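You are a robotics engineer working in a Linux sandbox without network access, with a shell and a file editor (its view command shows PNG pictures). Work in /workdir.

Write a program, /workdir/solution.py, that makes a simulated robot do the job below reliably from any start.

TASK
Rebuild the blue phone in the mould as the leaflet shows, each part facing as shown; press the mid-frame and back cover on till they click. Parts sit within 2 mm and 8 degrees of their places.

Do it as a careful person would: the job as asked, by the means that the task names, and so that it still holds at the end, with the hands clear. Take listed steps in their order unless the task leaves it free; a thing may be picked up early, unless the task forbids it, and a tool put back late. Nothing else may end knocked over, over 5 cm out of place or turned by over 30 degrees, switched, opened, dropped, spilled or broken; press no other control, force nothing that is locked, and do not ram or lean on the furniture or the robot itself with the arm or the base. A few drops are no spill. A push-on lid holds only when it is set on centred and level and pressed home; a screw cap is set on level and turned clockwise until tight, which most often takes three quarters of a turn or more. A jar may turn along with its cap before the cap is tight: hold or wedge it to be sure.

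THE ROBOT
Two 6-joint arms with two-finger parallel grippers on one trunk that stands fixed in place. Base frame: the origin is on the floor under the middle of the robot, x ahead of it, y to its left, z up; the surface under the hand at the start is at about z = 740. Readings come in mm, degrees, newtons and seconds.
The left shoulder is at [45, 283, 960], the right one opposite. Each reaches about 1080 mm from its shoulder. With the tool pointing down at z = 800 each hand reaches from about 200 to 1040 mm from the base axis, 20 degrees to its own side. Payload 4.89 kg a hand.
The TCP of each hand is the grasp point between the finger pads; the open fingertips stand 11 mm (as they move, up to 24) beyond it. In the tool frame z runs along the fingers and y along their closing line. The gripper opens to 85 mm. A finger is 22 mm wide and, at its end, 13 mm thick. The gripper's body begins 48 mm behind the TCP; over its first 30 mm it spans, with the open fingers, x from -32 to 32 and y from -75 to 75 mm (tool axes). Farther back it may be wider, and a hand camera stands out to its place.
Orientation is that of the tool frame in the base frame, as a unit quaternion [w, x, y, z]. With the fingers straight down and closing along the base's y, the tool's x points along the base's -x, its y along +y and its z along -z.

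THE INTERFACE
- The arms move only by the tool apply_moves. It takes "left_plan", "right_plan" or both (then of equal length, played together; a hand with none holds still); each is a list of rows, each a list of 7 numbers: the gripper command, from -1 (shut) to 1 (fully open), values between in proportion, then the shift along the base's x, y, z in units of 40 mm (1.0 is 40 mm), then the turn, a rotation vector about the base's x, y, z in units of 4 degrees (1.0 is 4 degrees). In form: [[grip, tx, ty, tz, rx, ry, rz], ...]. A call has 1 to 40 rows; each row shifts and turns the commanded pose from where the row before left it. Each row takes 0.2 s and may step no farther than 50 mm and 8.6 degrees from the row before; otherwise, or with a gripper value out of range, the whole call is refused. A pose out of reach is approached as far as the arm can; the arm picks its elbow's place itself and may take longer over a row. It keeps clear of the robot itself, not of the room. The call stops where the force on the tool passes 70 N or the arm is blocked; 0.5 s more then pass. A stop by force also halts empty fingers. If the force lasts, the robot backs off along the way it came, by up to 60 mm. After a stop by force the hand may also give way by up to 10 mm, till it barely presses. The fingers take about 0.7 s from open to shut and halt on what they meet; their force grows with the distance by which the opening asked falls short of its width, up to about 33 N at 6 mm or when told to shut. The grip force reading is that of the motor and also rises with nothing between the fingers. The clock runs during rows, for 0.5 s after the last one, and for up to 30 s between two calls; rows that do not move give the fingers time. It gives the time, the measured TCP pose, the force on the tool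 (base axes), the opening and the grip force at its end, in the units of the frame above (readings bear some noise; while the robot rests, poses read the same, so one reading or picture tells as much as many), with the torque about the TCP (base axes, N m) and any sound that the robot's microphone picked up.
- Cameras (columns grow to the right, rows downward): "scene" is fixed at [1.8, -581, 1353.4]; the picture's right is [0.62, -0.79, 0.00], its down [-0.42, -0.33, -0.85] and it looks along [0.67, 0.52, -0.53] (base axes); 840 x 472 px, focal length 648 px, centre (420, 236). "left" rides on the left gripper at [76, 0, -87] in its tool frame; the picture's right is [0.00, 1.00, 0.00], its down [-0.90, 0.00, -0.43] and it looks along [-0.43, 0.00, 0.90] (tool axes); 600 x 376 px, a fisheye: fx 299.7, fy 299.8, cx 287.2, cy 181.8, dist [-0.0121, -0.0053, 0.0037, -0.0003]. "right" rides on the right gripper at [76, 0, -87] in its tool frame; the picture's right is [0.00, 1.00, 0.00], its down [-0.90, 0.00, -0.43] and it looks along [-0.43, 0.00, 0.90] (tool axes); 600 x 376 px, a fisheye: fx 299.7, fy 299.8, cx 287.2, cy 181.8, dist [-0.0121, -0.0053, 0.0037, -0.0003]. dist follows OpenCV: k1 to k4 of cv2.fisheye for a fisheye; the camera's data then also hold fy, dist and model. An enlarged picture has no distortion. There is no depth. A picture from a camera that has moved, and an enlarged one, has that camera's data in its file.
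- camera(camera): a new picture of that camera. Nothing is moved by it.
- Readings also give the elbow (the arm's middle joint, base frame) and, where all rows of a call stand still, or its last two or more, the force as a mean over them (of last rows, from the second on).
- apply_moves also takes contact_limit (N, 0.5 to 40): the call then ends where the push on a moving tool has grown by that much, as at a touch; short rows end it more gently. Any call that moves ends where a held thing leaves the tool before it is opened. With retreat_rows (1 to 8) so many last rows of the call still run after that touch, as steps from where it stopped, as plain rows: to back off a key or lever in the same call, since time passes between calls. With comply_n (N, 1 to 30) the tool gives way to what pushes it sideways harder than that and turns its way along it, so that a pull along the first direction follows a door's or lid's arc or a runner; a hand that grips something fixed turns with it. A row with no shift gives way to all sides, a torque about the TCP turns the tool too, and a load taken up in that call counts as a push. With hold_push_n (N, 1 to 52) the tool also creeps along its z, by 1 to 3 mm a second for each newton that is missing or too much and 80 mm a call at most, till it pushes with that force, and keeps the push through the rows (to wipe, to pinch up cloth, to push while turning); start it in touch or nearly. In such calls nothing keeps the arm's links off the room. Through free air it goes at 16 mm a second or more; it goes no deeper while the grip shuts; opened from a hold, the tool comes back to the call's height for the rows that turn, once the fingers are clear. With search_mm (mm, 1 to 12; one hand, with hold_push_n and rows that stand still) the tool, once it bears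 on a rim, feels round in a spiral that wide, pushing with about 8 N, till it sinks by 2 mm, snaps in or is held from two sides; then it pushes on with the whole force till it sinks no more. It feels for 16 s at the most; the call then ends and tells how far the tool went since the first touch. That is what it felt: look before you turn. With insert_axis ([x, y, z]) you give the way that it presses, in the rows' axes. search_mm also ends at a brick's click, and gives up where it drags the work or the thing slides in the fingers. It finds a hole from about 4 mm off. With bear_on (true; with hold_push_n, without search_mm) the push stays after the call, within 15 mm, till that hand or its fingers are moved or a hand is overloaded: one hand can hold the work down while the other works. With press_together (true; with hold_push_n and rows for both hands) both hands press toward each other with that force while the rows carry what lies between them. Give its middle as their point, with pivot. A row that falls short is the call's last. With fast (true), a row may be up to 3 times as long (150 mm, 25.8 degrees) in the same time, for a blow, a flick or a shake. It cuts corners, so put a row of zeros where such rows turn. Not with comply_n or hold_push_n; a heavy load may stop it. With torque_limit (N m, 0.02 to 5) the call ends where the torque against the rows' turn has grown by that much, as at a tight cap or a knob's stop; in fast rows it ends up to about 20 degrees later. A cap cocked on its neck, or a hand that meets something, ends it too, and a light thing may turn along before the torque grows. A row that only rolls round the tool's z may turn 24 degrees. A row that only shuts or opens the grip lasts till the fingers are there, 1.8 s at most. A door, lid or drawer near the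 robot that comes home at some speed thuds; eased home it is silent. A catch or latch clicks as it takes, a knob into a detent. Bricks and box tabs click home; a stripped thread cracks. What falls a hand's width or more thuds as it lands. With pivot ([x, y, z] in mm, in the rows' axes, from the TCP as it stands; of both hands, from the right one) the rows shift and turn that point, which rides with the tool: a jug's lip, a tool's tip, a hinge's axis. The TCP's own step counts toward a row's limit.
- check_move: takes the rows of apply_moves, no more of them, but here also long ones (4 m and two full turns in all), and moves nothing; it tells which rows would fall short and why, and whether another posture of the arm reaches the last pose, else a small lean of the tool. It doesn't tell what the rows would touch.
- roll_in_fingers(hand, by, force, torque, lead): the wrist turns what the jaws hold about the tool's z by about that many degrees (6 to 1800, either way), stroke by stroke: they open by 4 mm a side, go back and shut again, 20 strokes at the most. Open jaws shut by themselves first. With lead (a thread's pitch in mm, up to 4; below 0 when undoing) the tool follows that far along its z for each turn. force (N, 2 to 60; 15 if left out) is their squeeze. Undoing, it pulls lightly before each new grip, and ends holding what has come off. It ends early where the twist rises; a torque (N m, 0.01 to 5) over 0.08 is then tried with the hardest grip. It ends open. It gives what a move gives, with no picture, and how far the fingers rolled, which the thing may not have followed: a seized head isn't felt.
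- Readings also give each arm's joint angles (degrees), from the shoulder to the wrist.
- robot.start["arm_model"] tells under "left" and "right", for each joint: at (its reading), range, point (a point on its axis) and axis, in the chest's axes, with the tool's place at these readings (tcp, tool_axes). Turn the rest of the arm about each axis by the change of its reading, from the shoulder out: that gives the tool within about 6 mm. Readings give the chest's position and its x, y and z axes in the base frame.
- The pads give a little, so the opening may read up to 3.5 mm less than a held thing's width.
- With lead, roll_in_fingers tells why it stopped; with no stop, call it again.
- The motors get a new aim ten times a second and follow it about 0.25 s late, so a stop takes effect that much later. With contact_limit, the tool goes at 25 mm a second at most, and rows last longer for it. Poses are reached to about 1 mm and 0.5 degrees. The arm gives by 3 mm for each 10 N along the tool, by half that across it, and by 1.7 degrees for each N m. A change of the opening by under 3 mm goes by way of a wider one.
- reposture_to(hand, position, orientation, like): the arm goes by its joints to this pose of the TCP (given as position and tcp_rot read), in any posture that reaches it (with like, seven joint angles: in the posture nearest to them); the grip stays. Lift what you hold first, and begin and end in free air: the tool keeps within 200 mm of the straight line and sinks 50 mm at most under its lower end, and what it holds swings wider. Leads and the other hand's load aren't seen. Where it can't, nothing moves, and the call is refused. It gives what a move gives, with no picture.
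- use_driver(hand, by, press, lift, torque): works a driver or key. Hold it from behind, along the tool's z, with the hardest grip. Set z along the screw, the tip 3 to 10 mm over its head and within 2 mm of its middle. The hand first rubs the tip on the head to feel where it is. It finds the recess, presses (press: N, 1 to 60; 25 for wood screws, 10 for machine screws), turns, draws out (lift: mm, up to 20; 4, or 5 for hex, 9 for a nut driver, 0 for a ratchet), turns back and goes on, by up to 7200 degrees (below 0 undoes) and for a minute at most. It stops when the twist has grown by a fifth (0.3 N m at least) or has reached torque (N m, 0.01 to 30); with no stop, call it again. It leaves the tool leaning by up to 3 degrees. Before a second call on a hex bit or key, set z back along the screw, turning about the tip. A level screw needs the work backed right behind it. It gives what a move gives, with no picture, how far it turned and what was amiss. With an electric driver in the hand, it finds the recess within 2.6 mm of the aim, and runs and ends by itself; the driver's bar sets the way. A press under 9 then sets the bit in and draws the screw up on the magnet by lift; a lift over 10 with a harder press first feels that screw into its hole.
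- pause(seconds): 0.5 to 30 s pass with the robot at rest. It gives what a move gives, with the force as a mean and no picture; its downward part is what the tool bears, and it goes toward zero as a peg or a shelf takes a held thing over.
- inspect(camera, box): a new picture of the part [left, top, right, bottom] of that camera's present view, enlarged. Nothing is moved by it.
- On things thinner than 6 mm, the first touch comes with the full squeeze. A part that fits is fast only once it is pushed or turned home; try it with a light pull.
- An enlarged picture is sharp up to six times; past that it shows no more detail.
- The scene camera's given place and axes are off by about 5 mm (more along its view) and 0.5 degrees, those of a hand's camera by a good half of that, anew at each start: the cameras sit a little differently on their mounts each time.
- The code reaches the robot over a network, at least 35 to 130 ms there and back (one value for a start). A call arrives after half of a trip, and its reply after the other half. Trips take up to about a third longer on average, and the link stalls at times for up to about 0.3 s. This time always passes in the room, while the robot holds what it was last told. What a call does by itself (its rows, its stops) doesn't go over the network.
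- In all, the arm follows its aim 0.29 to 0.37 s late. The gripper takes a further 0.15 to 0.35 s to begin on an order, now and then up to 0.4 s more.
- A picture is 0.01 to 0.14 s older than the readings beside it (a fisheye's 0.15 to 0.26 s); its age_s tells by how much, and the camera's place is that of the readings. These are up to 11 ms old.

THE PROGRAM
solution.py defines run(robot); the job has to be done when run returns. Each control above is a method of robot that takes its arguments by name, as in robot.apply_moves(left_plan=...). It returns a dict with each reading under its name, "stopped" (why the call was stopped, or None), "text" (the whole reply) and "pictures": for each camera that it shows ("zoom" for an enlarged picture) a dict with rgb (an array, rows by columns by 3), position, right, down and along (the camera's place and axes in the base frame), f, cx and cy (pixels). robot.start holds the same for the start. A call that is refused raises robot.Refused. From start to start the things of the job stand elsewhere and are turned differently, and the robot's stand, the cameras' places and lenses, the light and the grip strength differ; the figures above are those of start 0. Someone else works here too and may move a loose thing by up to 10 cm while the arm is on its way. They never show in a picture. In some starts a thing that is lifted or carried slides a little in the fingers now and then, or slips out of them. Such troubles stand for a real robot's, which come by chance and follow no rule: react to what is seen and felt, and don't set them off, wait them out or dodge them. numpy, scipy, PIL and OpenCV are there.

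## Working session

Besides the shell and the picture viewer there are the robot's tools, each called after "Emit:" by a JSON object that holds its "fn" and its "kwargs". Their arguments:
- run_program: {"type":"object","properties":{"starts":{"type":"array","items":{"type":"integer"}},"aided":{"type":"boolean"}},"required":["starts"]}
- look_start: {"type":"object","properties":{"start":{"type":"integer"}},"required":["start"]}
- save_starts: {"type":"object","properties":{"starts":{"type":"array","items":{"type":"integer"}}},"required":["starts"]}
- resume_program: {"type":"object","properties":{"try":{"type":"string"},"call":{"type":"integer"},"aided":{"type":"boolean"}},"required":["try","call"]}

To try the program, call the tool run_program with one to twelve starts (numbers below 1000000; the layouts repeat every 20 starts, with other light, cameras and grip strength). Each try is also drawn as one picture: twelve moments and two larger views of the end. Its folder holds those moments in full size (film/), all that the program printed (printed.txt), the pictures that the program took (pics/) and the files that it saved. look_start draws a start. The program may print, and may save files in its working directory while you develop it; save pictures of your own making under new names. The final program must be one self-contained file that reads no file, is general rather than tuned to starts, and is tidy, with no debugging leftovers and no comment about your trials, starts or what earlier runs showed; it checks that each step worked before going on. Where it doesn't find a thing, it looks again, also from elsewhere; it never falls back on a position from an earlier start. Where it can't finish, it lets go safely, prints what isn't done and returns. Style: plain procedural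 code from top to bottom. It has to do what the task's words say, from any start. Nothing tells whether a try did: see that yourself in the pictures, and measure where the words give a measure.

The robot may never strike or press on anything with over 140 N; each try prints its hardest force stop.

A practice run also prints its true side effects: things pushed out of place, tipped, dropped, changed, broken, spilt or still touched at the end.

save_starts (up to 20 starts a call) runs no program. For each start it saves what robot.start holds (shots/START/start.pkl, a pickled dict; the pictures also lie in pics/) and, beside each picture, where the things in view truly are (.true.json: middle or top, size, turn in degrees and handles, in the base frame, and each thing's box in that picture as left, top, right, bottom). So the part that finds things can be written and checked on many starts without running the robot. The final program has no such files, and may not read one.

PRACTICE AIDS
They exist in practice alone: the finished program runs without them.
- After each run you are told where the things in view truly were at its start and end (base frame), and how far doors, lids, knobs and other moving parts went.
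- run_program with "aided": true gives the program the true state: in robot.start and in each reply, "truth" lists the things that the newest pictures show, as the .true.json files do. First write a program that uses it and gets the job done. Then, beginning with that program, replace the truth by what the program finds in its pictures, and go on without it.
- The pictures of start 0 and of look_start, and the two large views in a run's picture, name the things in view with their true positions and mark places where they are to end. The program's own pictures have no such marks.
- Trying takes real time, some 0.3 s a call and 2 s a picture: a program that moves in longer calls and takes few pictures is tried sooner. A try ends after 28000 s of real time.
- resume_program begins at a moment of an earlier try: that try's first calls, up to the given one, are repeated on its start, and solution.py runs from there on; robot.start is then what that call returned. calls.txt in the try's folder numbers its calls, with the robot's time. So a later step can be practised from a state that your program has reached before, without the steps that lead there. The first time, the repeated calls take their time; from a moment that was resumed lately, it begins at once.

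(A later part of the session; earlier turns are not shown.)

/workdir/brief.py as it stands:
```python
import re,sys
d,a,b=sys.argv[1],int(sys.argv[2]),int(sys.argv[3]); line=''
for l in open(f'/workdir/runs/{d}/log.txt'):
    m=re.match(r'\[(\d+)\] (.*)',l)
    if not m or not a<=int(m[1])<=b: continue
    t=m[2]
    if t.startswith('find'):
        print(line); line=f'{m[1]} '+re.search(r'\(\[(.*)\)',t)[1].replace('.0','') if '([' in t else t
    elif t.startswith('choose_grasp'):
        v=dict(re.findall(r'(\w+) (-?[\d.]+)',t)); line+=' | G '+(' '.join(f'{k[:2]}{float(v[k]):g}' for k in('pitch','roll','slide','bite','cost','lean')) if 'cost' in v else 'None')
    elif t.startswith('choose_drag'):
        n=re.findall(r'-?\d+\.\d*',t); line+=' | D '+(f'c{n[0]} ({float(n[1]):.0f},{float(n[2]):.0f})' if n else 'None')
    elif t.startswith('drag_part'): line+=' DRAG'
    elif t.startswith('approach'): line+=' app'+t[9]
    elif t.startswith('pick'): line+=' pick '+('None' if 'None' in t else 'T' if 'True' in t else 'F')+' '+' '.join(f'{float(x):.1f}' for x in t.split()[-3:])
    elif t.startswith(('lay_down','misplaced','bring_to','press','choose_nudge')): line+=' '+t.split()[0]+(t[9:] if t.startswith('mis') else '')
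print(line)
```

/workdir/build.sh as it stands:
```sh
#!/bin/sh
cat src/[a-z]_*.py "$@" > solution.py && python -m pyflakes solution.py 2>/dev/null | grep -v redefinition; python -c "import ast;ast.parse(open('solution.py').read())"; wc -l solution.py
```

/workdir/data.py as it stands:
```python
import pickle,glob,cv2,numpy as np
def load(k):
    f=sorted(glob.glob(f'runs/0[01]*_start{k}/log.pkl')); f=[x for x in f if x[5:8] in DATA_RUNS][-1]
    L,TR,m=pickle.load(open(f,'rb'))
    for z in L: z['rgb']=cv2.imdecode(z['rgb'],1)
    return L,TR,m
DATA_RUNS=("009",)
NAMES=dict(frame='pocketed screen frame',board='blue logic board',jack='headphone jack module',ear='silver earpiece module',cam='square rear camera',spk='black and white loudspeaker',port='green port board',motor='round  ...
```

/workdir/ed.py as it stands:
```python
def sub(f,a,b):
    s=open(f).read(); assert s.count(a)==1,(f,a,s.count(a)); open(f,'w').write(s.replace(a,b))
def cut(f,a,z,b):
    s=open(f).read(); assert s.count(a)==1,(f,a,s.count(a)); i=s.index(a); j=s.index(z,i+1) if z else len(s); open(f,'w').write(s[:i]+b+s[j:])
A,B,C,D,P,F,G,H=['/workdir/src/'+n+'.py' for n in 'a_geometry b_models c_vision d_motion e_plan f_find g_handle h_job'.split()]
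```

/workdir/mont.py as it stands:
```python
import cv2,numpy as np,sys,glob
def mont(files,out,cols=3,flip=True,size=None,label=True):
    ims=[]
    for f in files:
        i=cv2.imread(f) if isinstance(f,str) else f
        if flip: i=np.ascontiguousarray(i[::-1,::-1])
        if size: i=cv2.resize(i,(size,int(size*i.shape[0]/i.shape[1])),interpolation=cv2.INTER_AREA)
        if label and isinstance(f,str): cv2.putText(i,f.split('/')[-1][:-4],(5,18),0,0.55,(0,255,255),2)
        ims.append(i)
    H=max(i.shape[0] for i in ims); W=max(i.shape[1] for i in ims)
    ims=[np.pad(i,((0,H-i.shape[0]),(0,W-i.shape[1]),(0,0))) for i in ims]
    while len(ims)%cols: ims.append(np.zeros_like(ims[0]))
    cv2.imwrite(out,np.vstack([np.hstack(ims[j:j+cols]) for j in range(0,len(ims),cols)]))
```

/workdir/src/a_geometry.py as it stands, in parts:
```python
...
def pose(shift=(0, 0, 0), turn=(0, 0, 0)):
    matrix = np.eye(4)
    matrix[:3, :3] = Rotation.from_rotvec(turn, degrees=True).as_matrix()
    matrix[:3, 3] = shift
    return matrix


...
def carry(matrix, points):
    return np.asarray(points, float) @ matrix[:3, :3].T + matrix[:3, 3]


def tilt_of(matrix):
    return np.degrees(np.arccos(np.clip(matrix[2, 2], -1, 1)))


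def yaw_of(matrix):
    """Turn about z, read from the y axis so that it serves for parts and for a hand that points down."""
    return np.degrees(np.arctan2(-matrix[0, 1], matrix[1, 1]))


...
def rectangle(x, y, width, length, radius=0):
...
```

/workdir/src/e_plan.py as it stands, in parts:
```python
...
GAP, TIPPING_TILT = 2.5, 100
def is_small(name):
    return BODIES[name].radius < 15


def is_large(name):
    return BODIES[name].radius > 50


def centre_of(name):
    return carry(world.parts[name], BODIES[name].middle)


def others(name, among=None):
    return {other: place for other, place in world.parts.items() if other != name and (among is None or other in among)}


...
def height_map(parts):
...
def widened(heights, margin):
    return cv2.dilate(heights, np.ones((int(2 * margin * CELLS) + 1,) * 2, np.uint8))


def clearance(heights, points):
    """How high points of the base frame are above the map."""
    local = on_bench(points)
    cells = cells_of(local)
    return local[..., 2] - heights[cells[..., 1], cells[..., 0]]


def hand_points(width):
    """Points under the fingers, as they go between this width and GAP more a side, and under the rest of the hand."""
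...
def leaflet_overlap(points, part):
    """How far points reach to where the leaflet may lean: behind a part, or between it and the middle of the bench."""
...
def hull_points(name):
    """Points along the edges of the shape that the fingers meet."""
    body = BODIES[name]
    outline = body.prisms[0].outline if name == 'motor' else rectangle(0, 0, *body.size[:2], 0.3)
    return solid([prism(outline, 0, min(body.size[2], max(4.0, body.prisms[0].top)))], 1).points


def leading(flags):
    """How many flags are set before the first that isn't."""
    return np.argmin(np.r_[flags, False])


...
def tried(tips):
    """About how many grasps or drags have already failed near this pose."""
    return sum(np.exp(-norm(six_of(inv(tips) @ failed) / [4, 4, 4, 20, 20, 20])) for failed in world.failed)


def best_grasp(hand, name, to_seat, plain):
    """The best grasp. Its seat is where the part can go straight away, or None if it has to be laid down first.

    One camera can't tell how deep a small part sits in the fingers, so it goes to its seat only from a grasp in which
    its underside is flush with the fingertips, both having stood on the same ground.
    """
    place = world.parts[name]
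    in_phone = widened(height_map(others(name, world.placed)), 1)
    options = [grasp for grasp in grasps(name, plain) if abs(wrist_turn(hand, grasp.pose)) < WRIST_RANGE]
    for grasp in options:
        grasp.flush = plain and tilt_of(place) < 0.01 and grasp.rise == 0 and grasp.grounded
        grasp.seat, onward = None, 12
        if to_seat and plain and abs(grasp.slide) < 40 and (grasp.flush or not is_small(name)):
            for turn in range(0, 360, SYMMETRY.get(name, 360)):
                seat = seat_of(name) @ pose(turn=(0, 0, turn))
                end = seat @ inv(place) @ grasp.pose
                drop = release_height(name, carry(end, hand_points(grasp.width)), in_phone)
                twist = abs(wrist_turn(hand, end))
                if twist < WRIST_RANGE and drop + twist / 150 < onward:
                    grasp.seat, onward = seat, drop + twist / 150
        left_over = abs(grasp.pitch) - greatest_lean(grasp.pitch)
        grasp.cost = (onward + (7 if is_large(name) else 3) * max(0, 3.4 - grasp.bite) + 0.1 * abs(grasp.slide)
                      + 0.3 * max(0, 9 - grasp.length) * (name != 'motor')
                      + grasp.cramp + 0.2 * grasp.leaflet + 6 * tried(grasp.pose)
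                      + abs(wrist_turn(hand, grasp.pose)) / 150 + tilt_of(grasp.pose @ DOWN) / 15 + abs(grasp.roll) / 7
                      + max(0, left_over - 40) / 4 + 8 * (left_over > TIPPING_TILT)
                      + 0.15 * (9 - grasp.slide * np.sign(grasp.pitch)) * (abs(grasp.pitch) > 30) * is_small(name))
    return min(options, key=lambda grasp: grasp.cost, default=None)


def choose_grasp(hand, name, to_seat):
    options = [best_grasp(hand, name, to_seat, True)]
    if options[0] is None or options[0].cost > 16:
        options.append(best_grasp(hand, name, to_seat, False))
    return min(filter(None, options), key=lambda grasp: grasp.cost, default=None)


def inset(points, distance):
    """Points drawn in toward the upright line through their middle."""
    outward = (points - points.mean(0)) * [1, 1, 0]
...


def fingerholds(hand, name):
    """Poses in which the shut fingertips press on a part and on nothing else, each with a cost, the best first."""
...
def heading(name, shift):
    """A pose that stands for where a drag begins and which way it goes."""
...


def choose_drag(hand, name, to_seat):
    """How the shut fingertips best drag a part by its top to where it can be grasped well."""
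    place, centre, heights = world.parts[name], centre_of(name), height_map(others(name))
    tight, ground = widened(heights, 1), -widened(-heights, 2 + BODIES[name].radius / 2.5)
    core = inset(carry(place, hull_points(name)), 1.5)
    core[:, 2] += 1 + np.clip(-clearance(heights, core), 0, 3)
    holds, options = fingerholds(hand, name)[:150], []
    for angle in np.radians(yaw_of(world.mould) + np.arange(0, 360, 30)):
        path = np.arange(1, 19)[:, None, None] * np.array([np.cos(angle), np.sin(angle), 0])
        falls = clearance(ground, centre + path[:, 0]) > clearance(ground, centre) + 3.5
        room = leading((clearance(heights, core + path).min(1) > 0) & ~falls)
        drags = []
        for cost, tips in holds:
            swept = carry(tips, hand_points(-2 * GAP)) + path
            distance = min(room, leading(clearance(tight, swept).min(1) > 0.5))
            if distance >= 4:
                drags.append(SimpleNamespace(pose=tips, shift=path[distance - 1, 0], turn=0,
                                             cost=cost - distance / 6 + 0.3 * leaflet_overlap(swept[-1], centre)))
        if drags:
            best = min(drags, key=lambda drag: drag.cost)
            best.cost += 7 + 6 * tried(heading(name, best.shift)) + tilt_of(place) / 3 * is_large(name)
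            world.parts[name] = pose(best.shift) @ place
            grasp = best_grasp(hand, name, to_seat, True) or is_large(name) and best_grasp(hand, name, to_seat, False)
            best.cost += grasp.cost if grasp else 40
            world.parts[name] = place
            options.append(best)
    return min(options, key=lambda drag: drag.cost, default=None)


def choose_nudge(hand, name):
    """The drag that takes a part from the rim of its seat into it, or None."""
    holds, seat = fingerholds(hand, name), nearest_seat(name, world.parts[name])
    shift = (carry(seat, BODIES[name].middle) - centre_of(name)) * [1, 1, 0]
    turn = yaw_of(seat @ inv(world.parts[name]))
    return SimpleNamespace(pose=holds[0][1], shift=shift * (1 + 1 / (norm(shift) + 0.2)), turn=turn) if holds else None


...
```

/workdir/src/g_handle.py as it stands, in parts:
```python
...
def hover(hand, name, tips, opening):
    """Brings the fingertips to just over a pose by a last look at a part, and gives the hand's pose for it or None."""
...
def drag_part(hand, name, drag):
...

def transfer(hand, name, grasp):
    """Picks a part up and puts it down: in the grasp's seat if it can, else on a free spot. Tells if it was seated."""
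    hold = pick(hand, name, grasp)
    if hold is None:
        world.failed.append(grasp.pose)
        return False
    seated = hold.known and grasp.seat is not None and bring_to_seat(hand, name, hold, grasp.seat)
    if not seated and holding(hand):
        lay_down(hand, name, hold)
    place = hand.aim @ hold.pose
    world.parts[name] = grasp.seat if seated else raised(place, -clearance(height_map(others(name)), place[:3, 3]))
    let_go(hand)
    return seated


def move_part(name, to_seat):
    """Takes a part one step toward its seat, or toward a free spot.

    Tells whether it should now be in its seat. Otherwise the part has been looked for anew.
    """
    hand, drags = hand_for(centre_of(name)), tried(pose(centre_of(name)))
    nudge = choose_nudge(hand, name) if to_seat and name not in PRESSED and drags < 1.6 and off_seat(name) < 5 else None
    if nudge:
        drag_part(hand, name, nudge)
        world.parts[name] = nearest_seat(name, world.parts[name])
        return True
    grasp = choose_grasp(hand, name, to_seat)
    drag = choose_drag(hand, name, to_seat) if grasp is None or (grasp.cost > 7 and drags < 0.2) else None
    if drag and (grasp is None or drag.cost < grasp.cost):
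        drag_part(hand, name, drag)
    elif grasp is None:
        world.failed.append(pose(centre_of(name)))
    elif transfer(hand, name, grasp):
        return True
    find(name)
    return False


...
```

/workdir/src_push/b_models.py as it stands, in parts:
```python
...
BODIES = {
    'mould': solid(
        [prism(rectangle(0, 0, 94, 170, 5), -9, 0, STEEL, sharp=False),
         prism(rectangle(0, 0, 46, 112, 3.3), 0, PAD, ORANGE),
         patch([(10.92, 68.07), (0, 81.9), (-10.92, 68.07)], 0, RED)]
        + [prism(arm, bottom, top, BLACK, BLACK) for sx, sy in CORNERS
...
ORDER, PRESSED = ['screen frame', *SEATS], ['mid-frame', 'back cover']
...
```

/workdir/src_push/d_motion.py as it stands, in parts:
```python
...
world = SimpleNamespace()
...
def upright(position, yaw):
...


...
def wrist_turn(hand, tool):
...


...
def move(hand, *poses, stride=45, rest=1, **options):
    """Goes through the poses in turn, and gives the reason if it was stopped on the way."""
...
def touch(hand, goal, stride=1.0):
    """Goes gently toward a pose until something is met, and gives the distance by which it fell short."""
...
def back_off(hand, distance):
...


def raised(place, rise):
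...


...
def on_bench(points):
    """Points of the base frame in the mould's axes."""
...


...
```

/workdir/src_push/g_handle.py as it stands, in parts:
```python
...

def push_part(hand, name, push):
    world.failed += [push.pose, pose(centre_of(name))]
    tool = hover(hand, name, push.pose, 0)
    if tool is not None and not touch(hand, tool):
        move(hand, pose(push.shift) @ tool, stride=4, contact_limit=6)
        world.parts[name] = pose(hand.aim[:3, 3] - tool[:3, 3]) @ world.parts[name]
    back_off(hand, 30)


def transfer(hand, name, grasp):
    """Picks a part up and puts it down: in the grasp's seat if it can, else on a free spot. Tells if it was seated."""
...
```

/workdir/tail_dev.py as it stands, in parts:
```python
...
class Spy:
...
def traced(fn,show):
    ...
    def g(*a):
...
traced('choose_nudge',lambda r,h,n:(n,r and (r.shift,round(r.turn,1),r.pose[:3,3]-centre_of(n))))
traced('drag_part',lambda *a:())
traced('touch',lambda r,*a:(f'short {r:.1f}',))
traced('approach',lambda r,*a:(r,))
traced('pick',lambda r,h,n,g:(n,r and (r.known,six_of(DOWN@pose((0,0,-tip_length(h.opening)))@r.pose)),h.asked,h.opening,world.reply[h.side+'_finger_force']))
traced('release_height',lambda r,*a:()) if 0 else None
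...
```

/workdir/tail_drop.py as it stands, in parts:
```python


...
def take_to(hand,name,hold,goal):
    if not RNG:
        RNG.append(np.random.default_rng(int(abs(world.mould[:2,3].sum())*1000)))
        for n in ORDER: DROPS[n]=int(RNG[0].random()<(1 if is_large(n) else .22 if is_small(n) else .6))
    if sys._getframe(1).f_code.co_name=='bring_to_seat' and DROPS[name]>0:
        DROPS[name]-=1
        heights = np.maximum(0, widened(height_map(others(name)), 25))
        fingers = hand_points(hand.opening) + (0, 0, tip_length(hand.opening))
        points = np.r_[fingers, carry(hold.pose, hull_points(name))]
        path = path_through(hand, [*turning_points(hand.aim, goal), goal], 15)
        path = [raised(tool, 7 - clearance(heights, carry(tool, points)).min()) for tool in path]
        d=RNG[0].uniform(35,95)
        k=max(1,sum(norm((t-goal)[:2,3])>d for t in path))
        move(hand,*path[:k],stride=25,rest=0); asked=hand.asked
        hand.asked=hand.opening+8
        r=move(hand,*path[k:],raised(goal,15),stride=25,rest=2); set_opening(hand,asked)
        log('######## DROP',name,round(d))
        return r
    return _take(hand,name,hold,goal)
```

View /workdir/v/a.png

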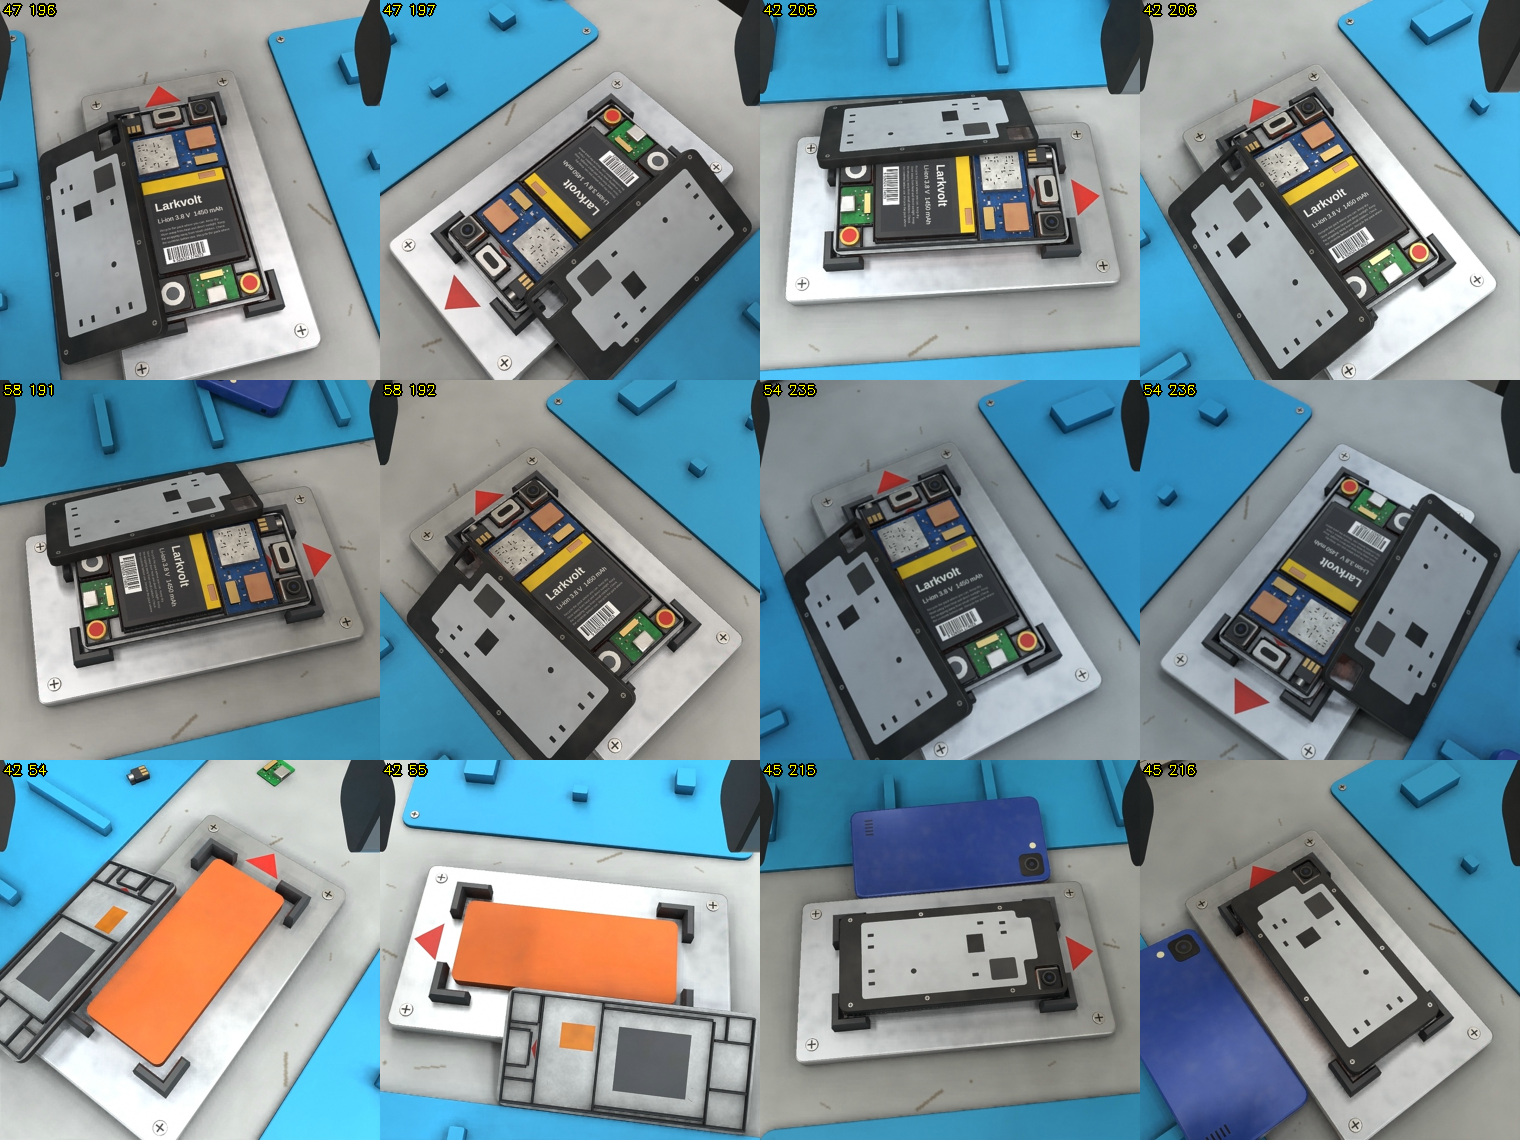

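```bash
cd /workdir; python brief.py 043_start42 134 345; echo; python brief.py 043_start45 612 735; echo; python brief.py 043_start54 625 790; sed -n '/^\[660\]/,/^\[713\]/p' runs/043_start42/log.txt | grep -v stop | cut -c1-170 | head -30
```

```text
 bring_to_seat
148 556, 102, 753], -90, 23 | G None | D c49.6 (-12,-7) DRAG
159 545, 96, 755], -90, 27 | G pi0 ro-28 sl54 bi1 co38.2 le1 | D c49.6 (-7,-4) appT pick F 45.1 44.4 0.0
175 545, 98, 754], -92, 25 | G None | D c52.7 (18,0) DRAG
186 562, 99, 754], -93, 22 | G pi0 ro-16 sl60 bi1.3 co35.5 le6 appT pick F 48.7 48.9 1.9
202 563, 99, 753], -93, 23 | G None | D c52.8 (-18,-0) DRAG
213 550, 98, 754], -94, 24 | G None | D c53.9 (-18,-0) DRAG
224 532, 99, 754], -93, 25 | G None | D c52.8 (-18,-0) DRAG
235 514, 101, 753], -89, 23 | G None | D c36.2 (-18,-0) DRAG
246 498, 102, 753], -89, 20 | G pi0 ro-20 sl66 bi3.3 co24.8 le1 | D c31.3 (-18,-0) appT pick None 59.0 59.6 0.1
260 502, 101, 753], -89, 22 | G pi0 ro20 sl-66 bi3.3 co27.7 le2 | D c34.6 (-18,-0) appT pick F 44.6 45.3 0.0
277 505, 102, 753], -90, 23 | G pi0 ro-24 sl15 bi1.2 co32.9 le1 | D c34.1 (-18,-0) appT pick F 46.6 46.0 0.7
293 505, 102, 753], -90, 23 | G None | D c35.1 (-18,-0) DRAG
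304 490, 102, 753], -88, 16 | G pi0 ro0 sl-33 bi2 co15.9 le16 | D c12.9 (0,-18) DRAG
315 490, 85, 754], -86, 11 | G pi0 ro0 sl0 bi4 co2.4 le11 appT pick T 53.0 56.0 8.1 bring_to_seat misplaced [] | G pi0 ro0 sl0 bi3.9 co2.6 le0 appT pick T 46.6 49.6 7.9

 bring_to_seat
626 547, 129, 749], -89, 11 | G None | D c17.0 (0,16) DRAG
637 547, 137, 749], -89, 11 | G None | D c48.9 (-0,-8) DRAG
648 547, 137, 749], -89, 11 | G None | D c28.8 (16,9) DRAG
656 547, 137, 749], -89, 11 | G None | D c15.2 (-16,9) DRAG
667 545, 139, 749], -89, 11 | G None | D c18.0 (10,6) DRAG
678 546, 140, 749], -89, 11 | G None | D c19.1 (-3,5) DRAG
689 545, 141, 749], -90, 11 | G None | D c17.4 (6,10) DRAG
700 546, 144, 750], -90, 10 | G pi0 ro12 sl0 bi1.2 co30.3 le2 appT pick T 56.4 59.3 5.0 lay_down
717 547, 363, 744], -90, 0 | G pi0 ro0 sl0 bi4.9 co3.9 le0 appT pick T 56.2 59.5 6.7

 bring_to_seat
633 478, -2, 755], -86, 25 | G None | D c48.2 (-18,0) DRAG
644 476, -4, 755], -87, 25 | G pi0 ro-16 sl66 bi0.9 co43.2 le9 appT pick None 60.4 60.4 0.0
658 478, -1, 755], -87, 25 | G None | D c53.9 (12,-0) DRAG
669 481, -5, 755], -87, 25 | G None | D c46.7 (-18,0) DRAG
680 479, -5, 755], -87, 25 | G None | D c55.7 (8,4) DRAG
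691 480, -5, 755], -87, 25 | G None | D c51.3 (-10,6) DRAG
702 479, -4, 755], -88, 25 | G pi0 ro12 sl-66 bi1 co41 le13 appT pick None 61.0 61.1 0.0
716 480, -2, 755], -88, 25 | G None | D c56.6 (-3,-4) DRAG
727 480, -5, 755], -87, 25 | G None | D c53.9 (-18,0) DRAG
738 474, -8, 756], -82, 25 | G pi-15 ro0 sl49.3 bi3.1 co22.7 le28 appT pick T 53.0 56.1 10.0 lay_down
755 478, 253, 743], -91, 0 misplaced [] | G pi0 ro0 sl0 bi4.7 co3.4 le0 appT pick T 53.0 56.2 10.7 bring_to_seat misplaced [] press | G pi0 ro0 sl21.5 bi4.9 co6.8 le8
[660]   recognise v 222 mid-frame s0.82 c0.95 [577.99  99.91 753.27] yaw -89.6 tilt 24.0 ([577.0, 99.0, 754.0], -89.0, 25)
[660] find mid-frame [577.86 100.22 754.77] yaw -89.6 tilt 24.0 ([577.0, 99.0, 754.0], -89.0, 25) cpu 1561
[660] ==== move_part mid-frame False clock 2028.2
[660] choose_grasp left mid-frame ('width 55.4 pitch 0.0 roll -16.0 slide 66.0 rise 4.2 bite 1.4 length 2.0 grounded 1.0 cramp 2.0 leaflet 0.0 flush 0.0 cost 40.3', 'INDI
[662] touch short 0.0
[663]     hover v 224 mid-frame s0.76 c0.95 [ 0.94 -1.48  0.5  -0.16 -0.69  0.35] ([577.0, 99.0, 754.0], -89.0, 25)
[664] touch short 0.0
[665] touch short 0.9
[665] approach True
[669]     watch v 225 mid-frame s0.51 c0.87 [-2.34 -1.36 -2.32 -0.79 -3.69  0.27] 
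[671]     watch v 226 mid-frame s0.38 c0.75 [-1.78 -0.6  -1.67  0.02 -4.97 -0.56] 
[671] pick mid-frame (np.False_, array([ 64.65,   0.81,   3.47, -16.09, -14.8 , -88.87])) 46.04313350407533 49.0 0.2
[672] lay_down mid-frame [-303.35  -74.94   29.34] False
[678]   recognise v 227 mid-frame s0.13 c0.41 [547.55 350.84 715.66] yaw 88.4 tilt 34.4 ([577.0, 102.0, 754.0], -90.0, 23)
[678]   recognise v 227 mid-frame s0.06 c0.08 [555.91 349.54 719.84] yaw -98.4 tilt 57.0 ([577.0, 102.0, 754.0], -90.0, 23)
[678] sightings mid-frame [40] []
[678] sightings mid-frame [180] []
[680] sightings mid-frame [40, 180] [[533.0, 347.0, 743.0], [566.0, 351.0, 742.0], [626.0, 352.0, 742.0]]
[684]   recognise v 230 mid-frame s0.08 c0.30 [501.92 346.86 736.97] yaw 81.3 tilt 33.6 ([577.0, 102.0, 754.0], -90.0, 23)
[684]   recognise v 230 mid-frame s0.45 c0.52 [534.57 338.54 737.83] yaw 89.9 tilt 160.3 ([577.0, 102.0, 754.0], -90.0, 23)
[688]   recognise v 232 mid-frame s0.10 c0.22 [552.53 344.15 739.15] yaw -92.3 tilt 41.6 ([577.0, 102.0, 754.0], -90.0, 23)
[688]   recognise v 232 mid-frame s0.06 c0.21 [517.76 345.19 736.3 ] yaw 83.1 tilt 44.2 ([577.0, 102.0, 754.0], -90.0, 23)
[692]   recognise v 234 mid-frame s0.14 c0.23 [598.88 340.86 714.37] yaw 80.6 tilt 33.7 ([577.0, 102.0, 754.0], -90.0, 23)
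[692]   recognise v 234 mid-frame s0.49 c0.30 [669.52 339.39 755.62] yaw -90.3 tilt 176.0 ([577.0, 102.0, 754.0], -90.0, 23)
[709] sightings mid-frame [40, 180] [[577.0, 103.0, 752.0], [451.0, 346.0, 744.0], [447.0, -249.0, 738.0]]
[713]   recognise v 244 mid-frame s0.79 c0.94 [578.7  101.58 752.  ] yaw -89.7 tilt 22.6 ([577.0, 102.0, 754.0], -90.0, 23)
```

```bash
cd /workdir; cp -r src src_043; python - <<'E'
from ed import *
sub(P,"""    outline = body.prisms[0].outline if name == 'motor' else rectangle(0, 0, *body.size[:2], 0.3)
""","""    outline = body.prisms[0].outline if name == 'motor' or is_large(name) else rectangle(0, 0, *body.size[:2], 0.3)
""")
sub(P,'''        grasp.cost = (onward + (7 if is_large(name) else 3) * max(0, 3.4 - grasp.bite) + 0.1 * abs(grasp.slide)
                      + 0.3 * max(0, 9 - grasp.length) * (name != 'motor')
                      + grasp.cramp + 0.2 * grasp.leaflet + 6 * tried(grasp.pose)
''','''        weakness = 3 * max(0, 3.4 - grasp.bite) + 0.3 * max(0, 9 - grasp.length) * (name != 'motor')
        grasp.cost = (onward + weakness * (2.5 if is_large(name) else 1) + 0.1 * abs(grasp.slide)
                      + grasp.cramp + 0.2 * grasp.leaflet + 6 * tried(grasp.pose)
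''')
cut(P,'def choose_drag(hand, name, to_seat):','def choose_nudge','''def free_run(name, path, heights):
    """How many steps of a path a part can slide before it meets something or comes to a drop."""
    centre, ground = centre_of(name), -widened(-heights, 2 + BODIES[name].radius / 2.5)
    core = inset(carry(world.parts[name], hull_points(name)), 1.5)
    core[:, 2] += 1 + is_large(name) + np.clip(-clearance(heights, core), 0, 3)
    falls = clearance(ground, centre + path[:, 0]) > clearance(ground, centre) + 3.5
    return leading((clearance(heights, core + path).min(1) > 0) & ~falls)


def onward_cost(hand, name, shift, to_seat, plain):
    """What it would cost to slide a part and then to grasp it."""
    place, doubt = world.parts[name], tried(heading(name, shift))
    world.parts[name] = pose(shift) @ place
    grasp = best_grasp(hand, name, to_seat, True) if plain else choose_grasp(hand, name, to_seat)
    world.parts[name] = place
    return 7 + 6 * doubt + (grasp.cost if grasp else 40)


def choose_drag(hand, name, to_seat):
    """How the shut fingertips best drag a part by its top to where it can be grasped well."""
    centre, heights = centre_of(name), height_map(others(name))
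    tight, holds, options = widened(heights, 1), fingerholds(hand, name)[:150], []
    for angle in np.radians(yaw_of(world.mould) + np.arange(0, 360, 30)):
        path = np.arange(1, 19)[:, None, None] * np.array([np.cos(angle), np.sin(angle), 0])
        room, drags = free_run(name, path, heights), []
        for cost, tips in holds:
            swept = carry(tips, hand_points(-2 * GAP)) + path
            distance = min(room, leading(clearance(tight, swept).min(1) > 0.5))
            if distance >= 4:
                drags.append(SimpleNamespace(pose=tips, shift=path[distance - 1, 0], turn=0,
                                             cost=cost - distance / 6 + 0.3 * leaflet_overlap(swept[-1], centre)))
        if drags:
            options.append(min(drags, key=lambda drag: drag.cost))
            slippery = tilt_of(world.parts[name]) / 2 * (name in PRESSED)
            options[-1].cost += slippery + onward_cost(hand, name, options[-1].shift, to_seat, True)
    return min(options, key=lambda drag: drag.cost, default=None)


def choose_push(hand, name, to_seat):
    """How the shut fingertips best push a long part by one end to where it can be grasped well."""
    place, centre, heights = world.parts[name], centre_of(name), height_map(others(name))
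    tight, options = widened(heights, 1), []
    for yaw in yaw_of(place) + np.array([90, 270]):
        axes = upright(centre, yaw)
        along, across, depth = carry(inv(axes) @ place, hull_points(name)).T
        path, about = np.arange(1, 55)[:, None, None] * axes[:3, 0], 180 * (abs(wrist_turn(hand, axes)) > 150)
        for distance in range(free_run(name, path, heights), 5, -16):
            pushes = []
            for aside in range(-20, 21, 4):
                tips = axes @ pose((along.min() - 14, aside, 0), (0, 0, about))
                swept = carry(tips, hand_points(-2 * GAP)) + path[:distance]
                rise = 0.8 - clearance(tight, swept).min()
                if depth[(along < along.min() + 5) & (abs(across - aside) < 6)].min(initial=99) + rise < -2.5:
                    cost = abs(aside) / 5 + distance / 15 + 0.3 * leaflet_overlap(np.vstack(swept), centre)
                    pushes.append(SimpleNamespace(pose=raised(tips, rise), shift=path[distance - 1, 0], cost=cost))
            if pushes:
                options.append(min(pushes, key=lambda push: push.cost))
                options[-1].cost += onward_cost(hand, name, options[-1].shift, to_seat, False)
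    return min(options, key=lambda push: push.cost, default=None)


''')
sub(G,'''def transfer(hand, name, grasp):''','''def push_part(hand, name, push):
    world.failed += [pose(centre_of(name)), heading(name, push.shift)]
    tool = hover(hand, name, push.pose, 0)
    if tool is not None and not touch(hand, tool):
        move(hand, pose(push.shift) @ tool, stride=4, contact_limit=6)
        world.parts[name] = pose(hand.aim[:3, 3] - tool[:3, 3]) @ world.parts[name]
    back_off(hand, 30)


def transfer(hand, name, grasp):''')
sub(G,'''    drag = choose_drag(hand, name, to_seat) if grasp is None or (grasp.cost > 7 and drags < 0.2) else None
    if drag and (grasp is None or drag.cost < grasp.cost):
        drag_part(hand, name, drag)
    elif grasp is None:
        world.failed.append(pose(centre_of(name)))
''','''    drag = choose_drag(hand, name, to_seat) if grasp is None or (grasp.cost > 7 and drags < 0.2) else None
    push = choose_push(hand, name, to_seat) if is_large(name) and (grasp is None or grasp.cost > 20) else None
    best = min(filter(None, (grasp, drag, push)), key=lambda option: option.cost, default=None)
    if best is None:
        world.failed.append(pose(centre_of(name)))
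    elif best is drag:
        drag_part(hand, name, drag)
    elif best is push:
        push_part(hand, name, push)
''')
E
awk 'length>120{print FILENAME": "FNR}' src/*.py
cat > t39.py <<'E'
from dev import *
import dev
def say(g): return 'None' if g is None else f'c{g.cost:.1f} b{g.bite:.1f} p{g.pitch} r{g.roll} s{g.slide:.0f} l{g.length:.0f}'
def sm(g,n): return 'None' if g is None else f'c{g.cost:.1f} {g.shift[:2].round()} at {(g.pose[:3,3]-centre_of(n)).round()}'
_o=onward_cost
def oc(h,n,s,t,p):
    r=_o(h,n,s,t,p)
    if not p: print('        ',s[:2].round(),round(r,1))
    return r
dev.onward_cost=oc
for d,c in (('043_start47',538),('043_start47',587),('043_start42',598),('043_start58',512),('043_start54',633),('043_start42',148),('043_start42',202),('043_start45',626),('042_start51',471)):
    s=[s for s in pickle.load(open(f'runs/{d}/states.pkl','rb')) if s[0]==c][0]
    vars(world).update(pickle.loads(s[2])); n=s[1]; h=world.hand; world.failed=[]; t=time.time(); ts=n=='screen frame'
    print(d,c,n,on_bench(centre_of(n)).round(),'G',say(choose_grasp(h,n,ts)),'D',sm(choose_drag(h,n,ts),n)); print('   P',sm(choose_push(h,n,ts),n),f'{time.time()-t:.0f}s',flush=True)
E
python t39.py
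```

```text
043_start47 538 mid-frame [-52.  -5.   5.] G None D c56.8 [18.  0.] at [0. 0. 8.]
         [-54.  -0.] 32.5
         [-38.  -0.] 35.9
         [-22.  -0.] 44.4
         [-6. -0.] 47
         [54.  0.] 31.5
         [38.  0.] 40.3
         [22.  0.] 46.4
         [6. 0.] 47
   P c35.1 [54.  0.] at [-73.  -0.  -5.] 38s
043_start47 587 mid-frame [-51. -10.   5.] G None D c55.6 [18.  0.] at [0. 0. 7.]
         [-54.  -0.] 27.6
         [-38.  -0.] 27.9
         [-22.  -0.] 36.5
         [-6. -0.] 42.5
         [54.  0.] 32.2
         [38.  0.] 36.7
         [22.  0.] 47
         [6. 0.] 47
   P c30.4 [-38.  -0.] at [73.  0. -4.] 37s
043_start42 598 mid-frame [-46. -11.   5.] G None D c56.8 [-18.  -0.] at [0. 0. 8.]
         [-54.  -2.] 31.3
         [-38.  -2.] 31.9
         [-22.  -1.] 44.2
         [-6. -0.] 50.2
         [11.  0.] 47
   P c34.4 [-38.  -2.] at [73.  3. -5.] 23s
043_start58 512 mid-frame [-48. -12.   5.] G None D c57.0 [-18.   0.] at [0. 0. 9.]
         [-54.  -3.] 38.9
         [-38.  -2.] 39.5
         [-22.  -1.] 47
         [-6. -0.] 47
         [12.  1.] 47
   P c42.0 [-38.  -2.] at [73.  4. -4.] 31s
043_start54 633 mid-frame [-49. -12.   5.] G None D c57.1 [-18.   0.] at [0. 0. 9.]
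         [-54.  -4.] 35.2
         [-38.  -3.] 35.8
         [-22.  -2.] 41.5
         [-6. -0.] 47.5
         [12.  1.] 47
   P c38.3 [-38.  -3.] at [73.  5. -5.] 28s
043_start42 148 screen frame [-51. -33.   4.] G None D c44.5 [16. -9.] at [0. 0. 6.]
         [-54.   0.] 47
         [-38.   0.] 47
         [-22.   0.] 47
         [-6.  0.] 47
         [54. -0.] 47
         [38. -0.] 47
         [22. -0.] 47
         [ 6. -0.] 47
   P c47.4 [-6.  0.] at [73. -0. -3.] 34s
043_start42 202 screen frame [-49. -27.   4.] G None D c44.5 [18.  0.] at [0. 0. 6.]
         [-43.   2.] 47
         [-27.   1.] 47
         [-11.   1.] 47
         [24. -1.] 47
         [ 8. -0.] 47
   P c47.5 [ 8. -0.] at [-73.   4.  -3.] 25s
043_start45 626 back cover [-79.   6.   2.] G None D c22.3 [ 0. 18.] at [0. 0. 6.]
         [-21.  -0.] 47
         [54.  1.] 23.8
         [38.  1.] 25.3
         [22.  0.] 47
         [6. 0.] 47
   P c27.4 [54.  1.] at [-75.  -1.  -7.] 25s
042_start51 471 back cover [-46. -25.   9.] G c24.0 b3.2 p0 r-20 s58 l8 D c58.0 [18. -0.] at [ 0.  0. 10.]
         [-38.  -3.] 24.4
         [-22.  -2.] 26.3
         [-6. -1.] 29.5
         [23.  2.] 37.4
         [7. 1.] 33.0
   P c26.9 [-38.  -3.] at [74.  7. -8.] 29s
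```

```bash
cd /workdir; python - <<'E'
from ed import *
sub(P,'for distance in range(free_run(name, path, heights), 5, -16):','for distance in range(free_run(name, path, heights), 10, -24):')
sub(P,'cost = abs(aside) / 5 + distance / 15 + 0.3','cost = abs(aside) / 5 + 0.3')
E
grep -q push_part tail_dev.py || python - <<'E'
from ed import *
sub('/workdir/tail_dev.py',"traced('drag_part',lambda *a:())\n","traced('drag_part',lambda *a:())\ntraced('push_part',lambda *a:())\ntraced('choose_push',lambda r,h,n,t:(h.side,n,r and (f'cost {r.cost:.1f}',r.shift,r.pose[:3,3]-centre_of(n))))\n")
sub('/workdir/brief.py',"    elif t.startswith('drag_part')","    elif t.startswith('choose_push'):\n        n=re.findall(r'-?\\d+\\.\\d*',t); line+=' | P '+(f'c{n[0]} ({float(n[1]):.0f},{float(n[2]):.0f})' if n else 'None')\n    elif t.startswith('push_part'): line+=' PUSH'\n    elif t.startswith('drag_part')")
E
grep -hE -A14 "DROP (mid|back|scr)" runs/043_*/log.txt | grep -E "DROP|\] find" | sed -E 's/.*DROP/DROP/; s/.*(tilt [0-9.]+).*/\1/' | paste -s | sed 's/DROP/\nDROP/g' | sort | cut -c1-50 | paste - - -
```

```text
	DROP back cover 43	tilt 21.0		DROP back cover 55	tilt 23.3
DROP back cover 60	tilt 14.9		DROP back cover 62	tilt 21.6		DROP back cover 67	tilt 12.9	
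DROP back cover 73	tilt 1.8		DROP back cover 78	tilt 10.1		DROP back cover 78	tilt 14.7	
DROP back cover 84	tilt 9.0		DROP back cover 85	tilt 23.9		DROP back cover 91	tilt 11.5	
DROP mid-frame 37	tilt 24.7		DROP mid-frame 44	tilt 24.8		DROP mid-frame 46	tilt 24.8	
DROP mid-frame 49	tilt 20.7		DROP mid-frame 51	tilt 21.7		DROP mid-frame 59	tilt 24.6	
DROP mid-frame 65	tilt 16.9		DROP mid-frame 69	tilt 12.9		DROP mid-frame 75	tilt 20.0	
DROP mid-frame 75	tilt 8.2		DROP mid-frame 86	tilt 19.7		DROP mid-frame 93	tilt 5.7	
DROP screen frame 45	tilt 22.7		DROP screen frame 49	tilt 20.4		DROP screen frame 55	tilt 9.4	
DROP screen frame 56	tilt 10.4		DROP screen frame 57	tilt 1.5		DROP screen frame 59	tilt 20.4	
DROP screen frame 63	tilt 15.6		DROP screen frame 63	tilt 3.8		DROP screen frame 67	tilt 20.8	
DROP screen frame 70	tilt 8.0		DROP screen frame 71	tilt 17.9		DROP screen frame 91	tilt 6.4	
```

```bash
cd /workdir; python - <<'E'
from ed import *
T='/workdir/tail_drop.py'
sub(T,"DROPS[n]=int(RNG[0].random()<(1 if is_large(n) else .22 if is_small(n) else .6))","DROPS[n]={'screen frame':1,'mid-frame':2,'back cover':2}.get(n,0)")
sub(T,"d=RNG[0].uniform(35,95)","d=RNG[0].uniform(*{'screen frame':(40,68),'mid-frame':(36,58),'back cover':(36,85)}[name])")
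E
awk 'length>120{print FILENAME": "FNR}' src/*.py; ./build.sh tail_dev.py tail_drop.py
```

```text
1641 solution.py
```

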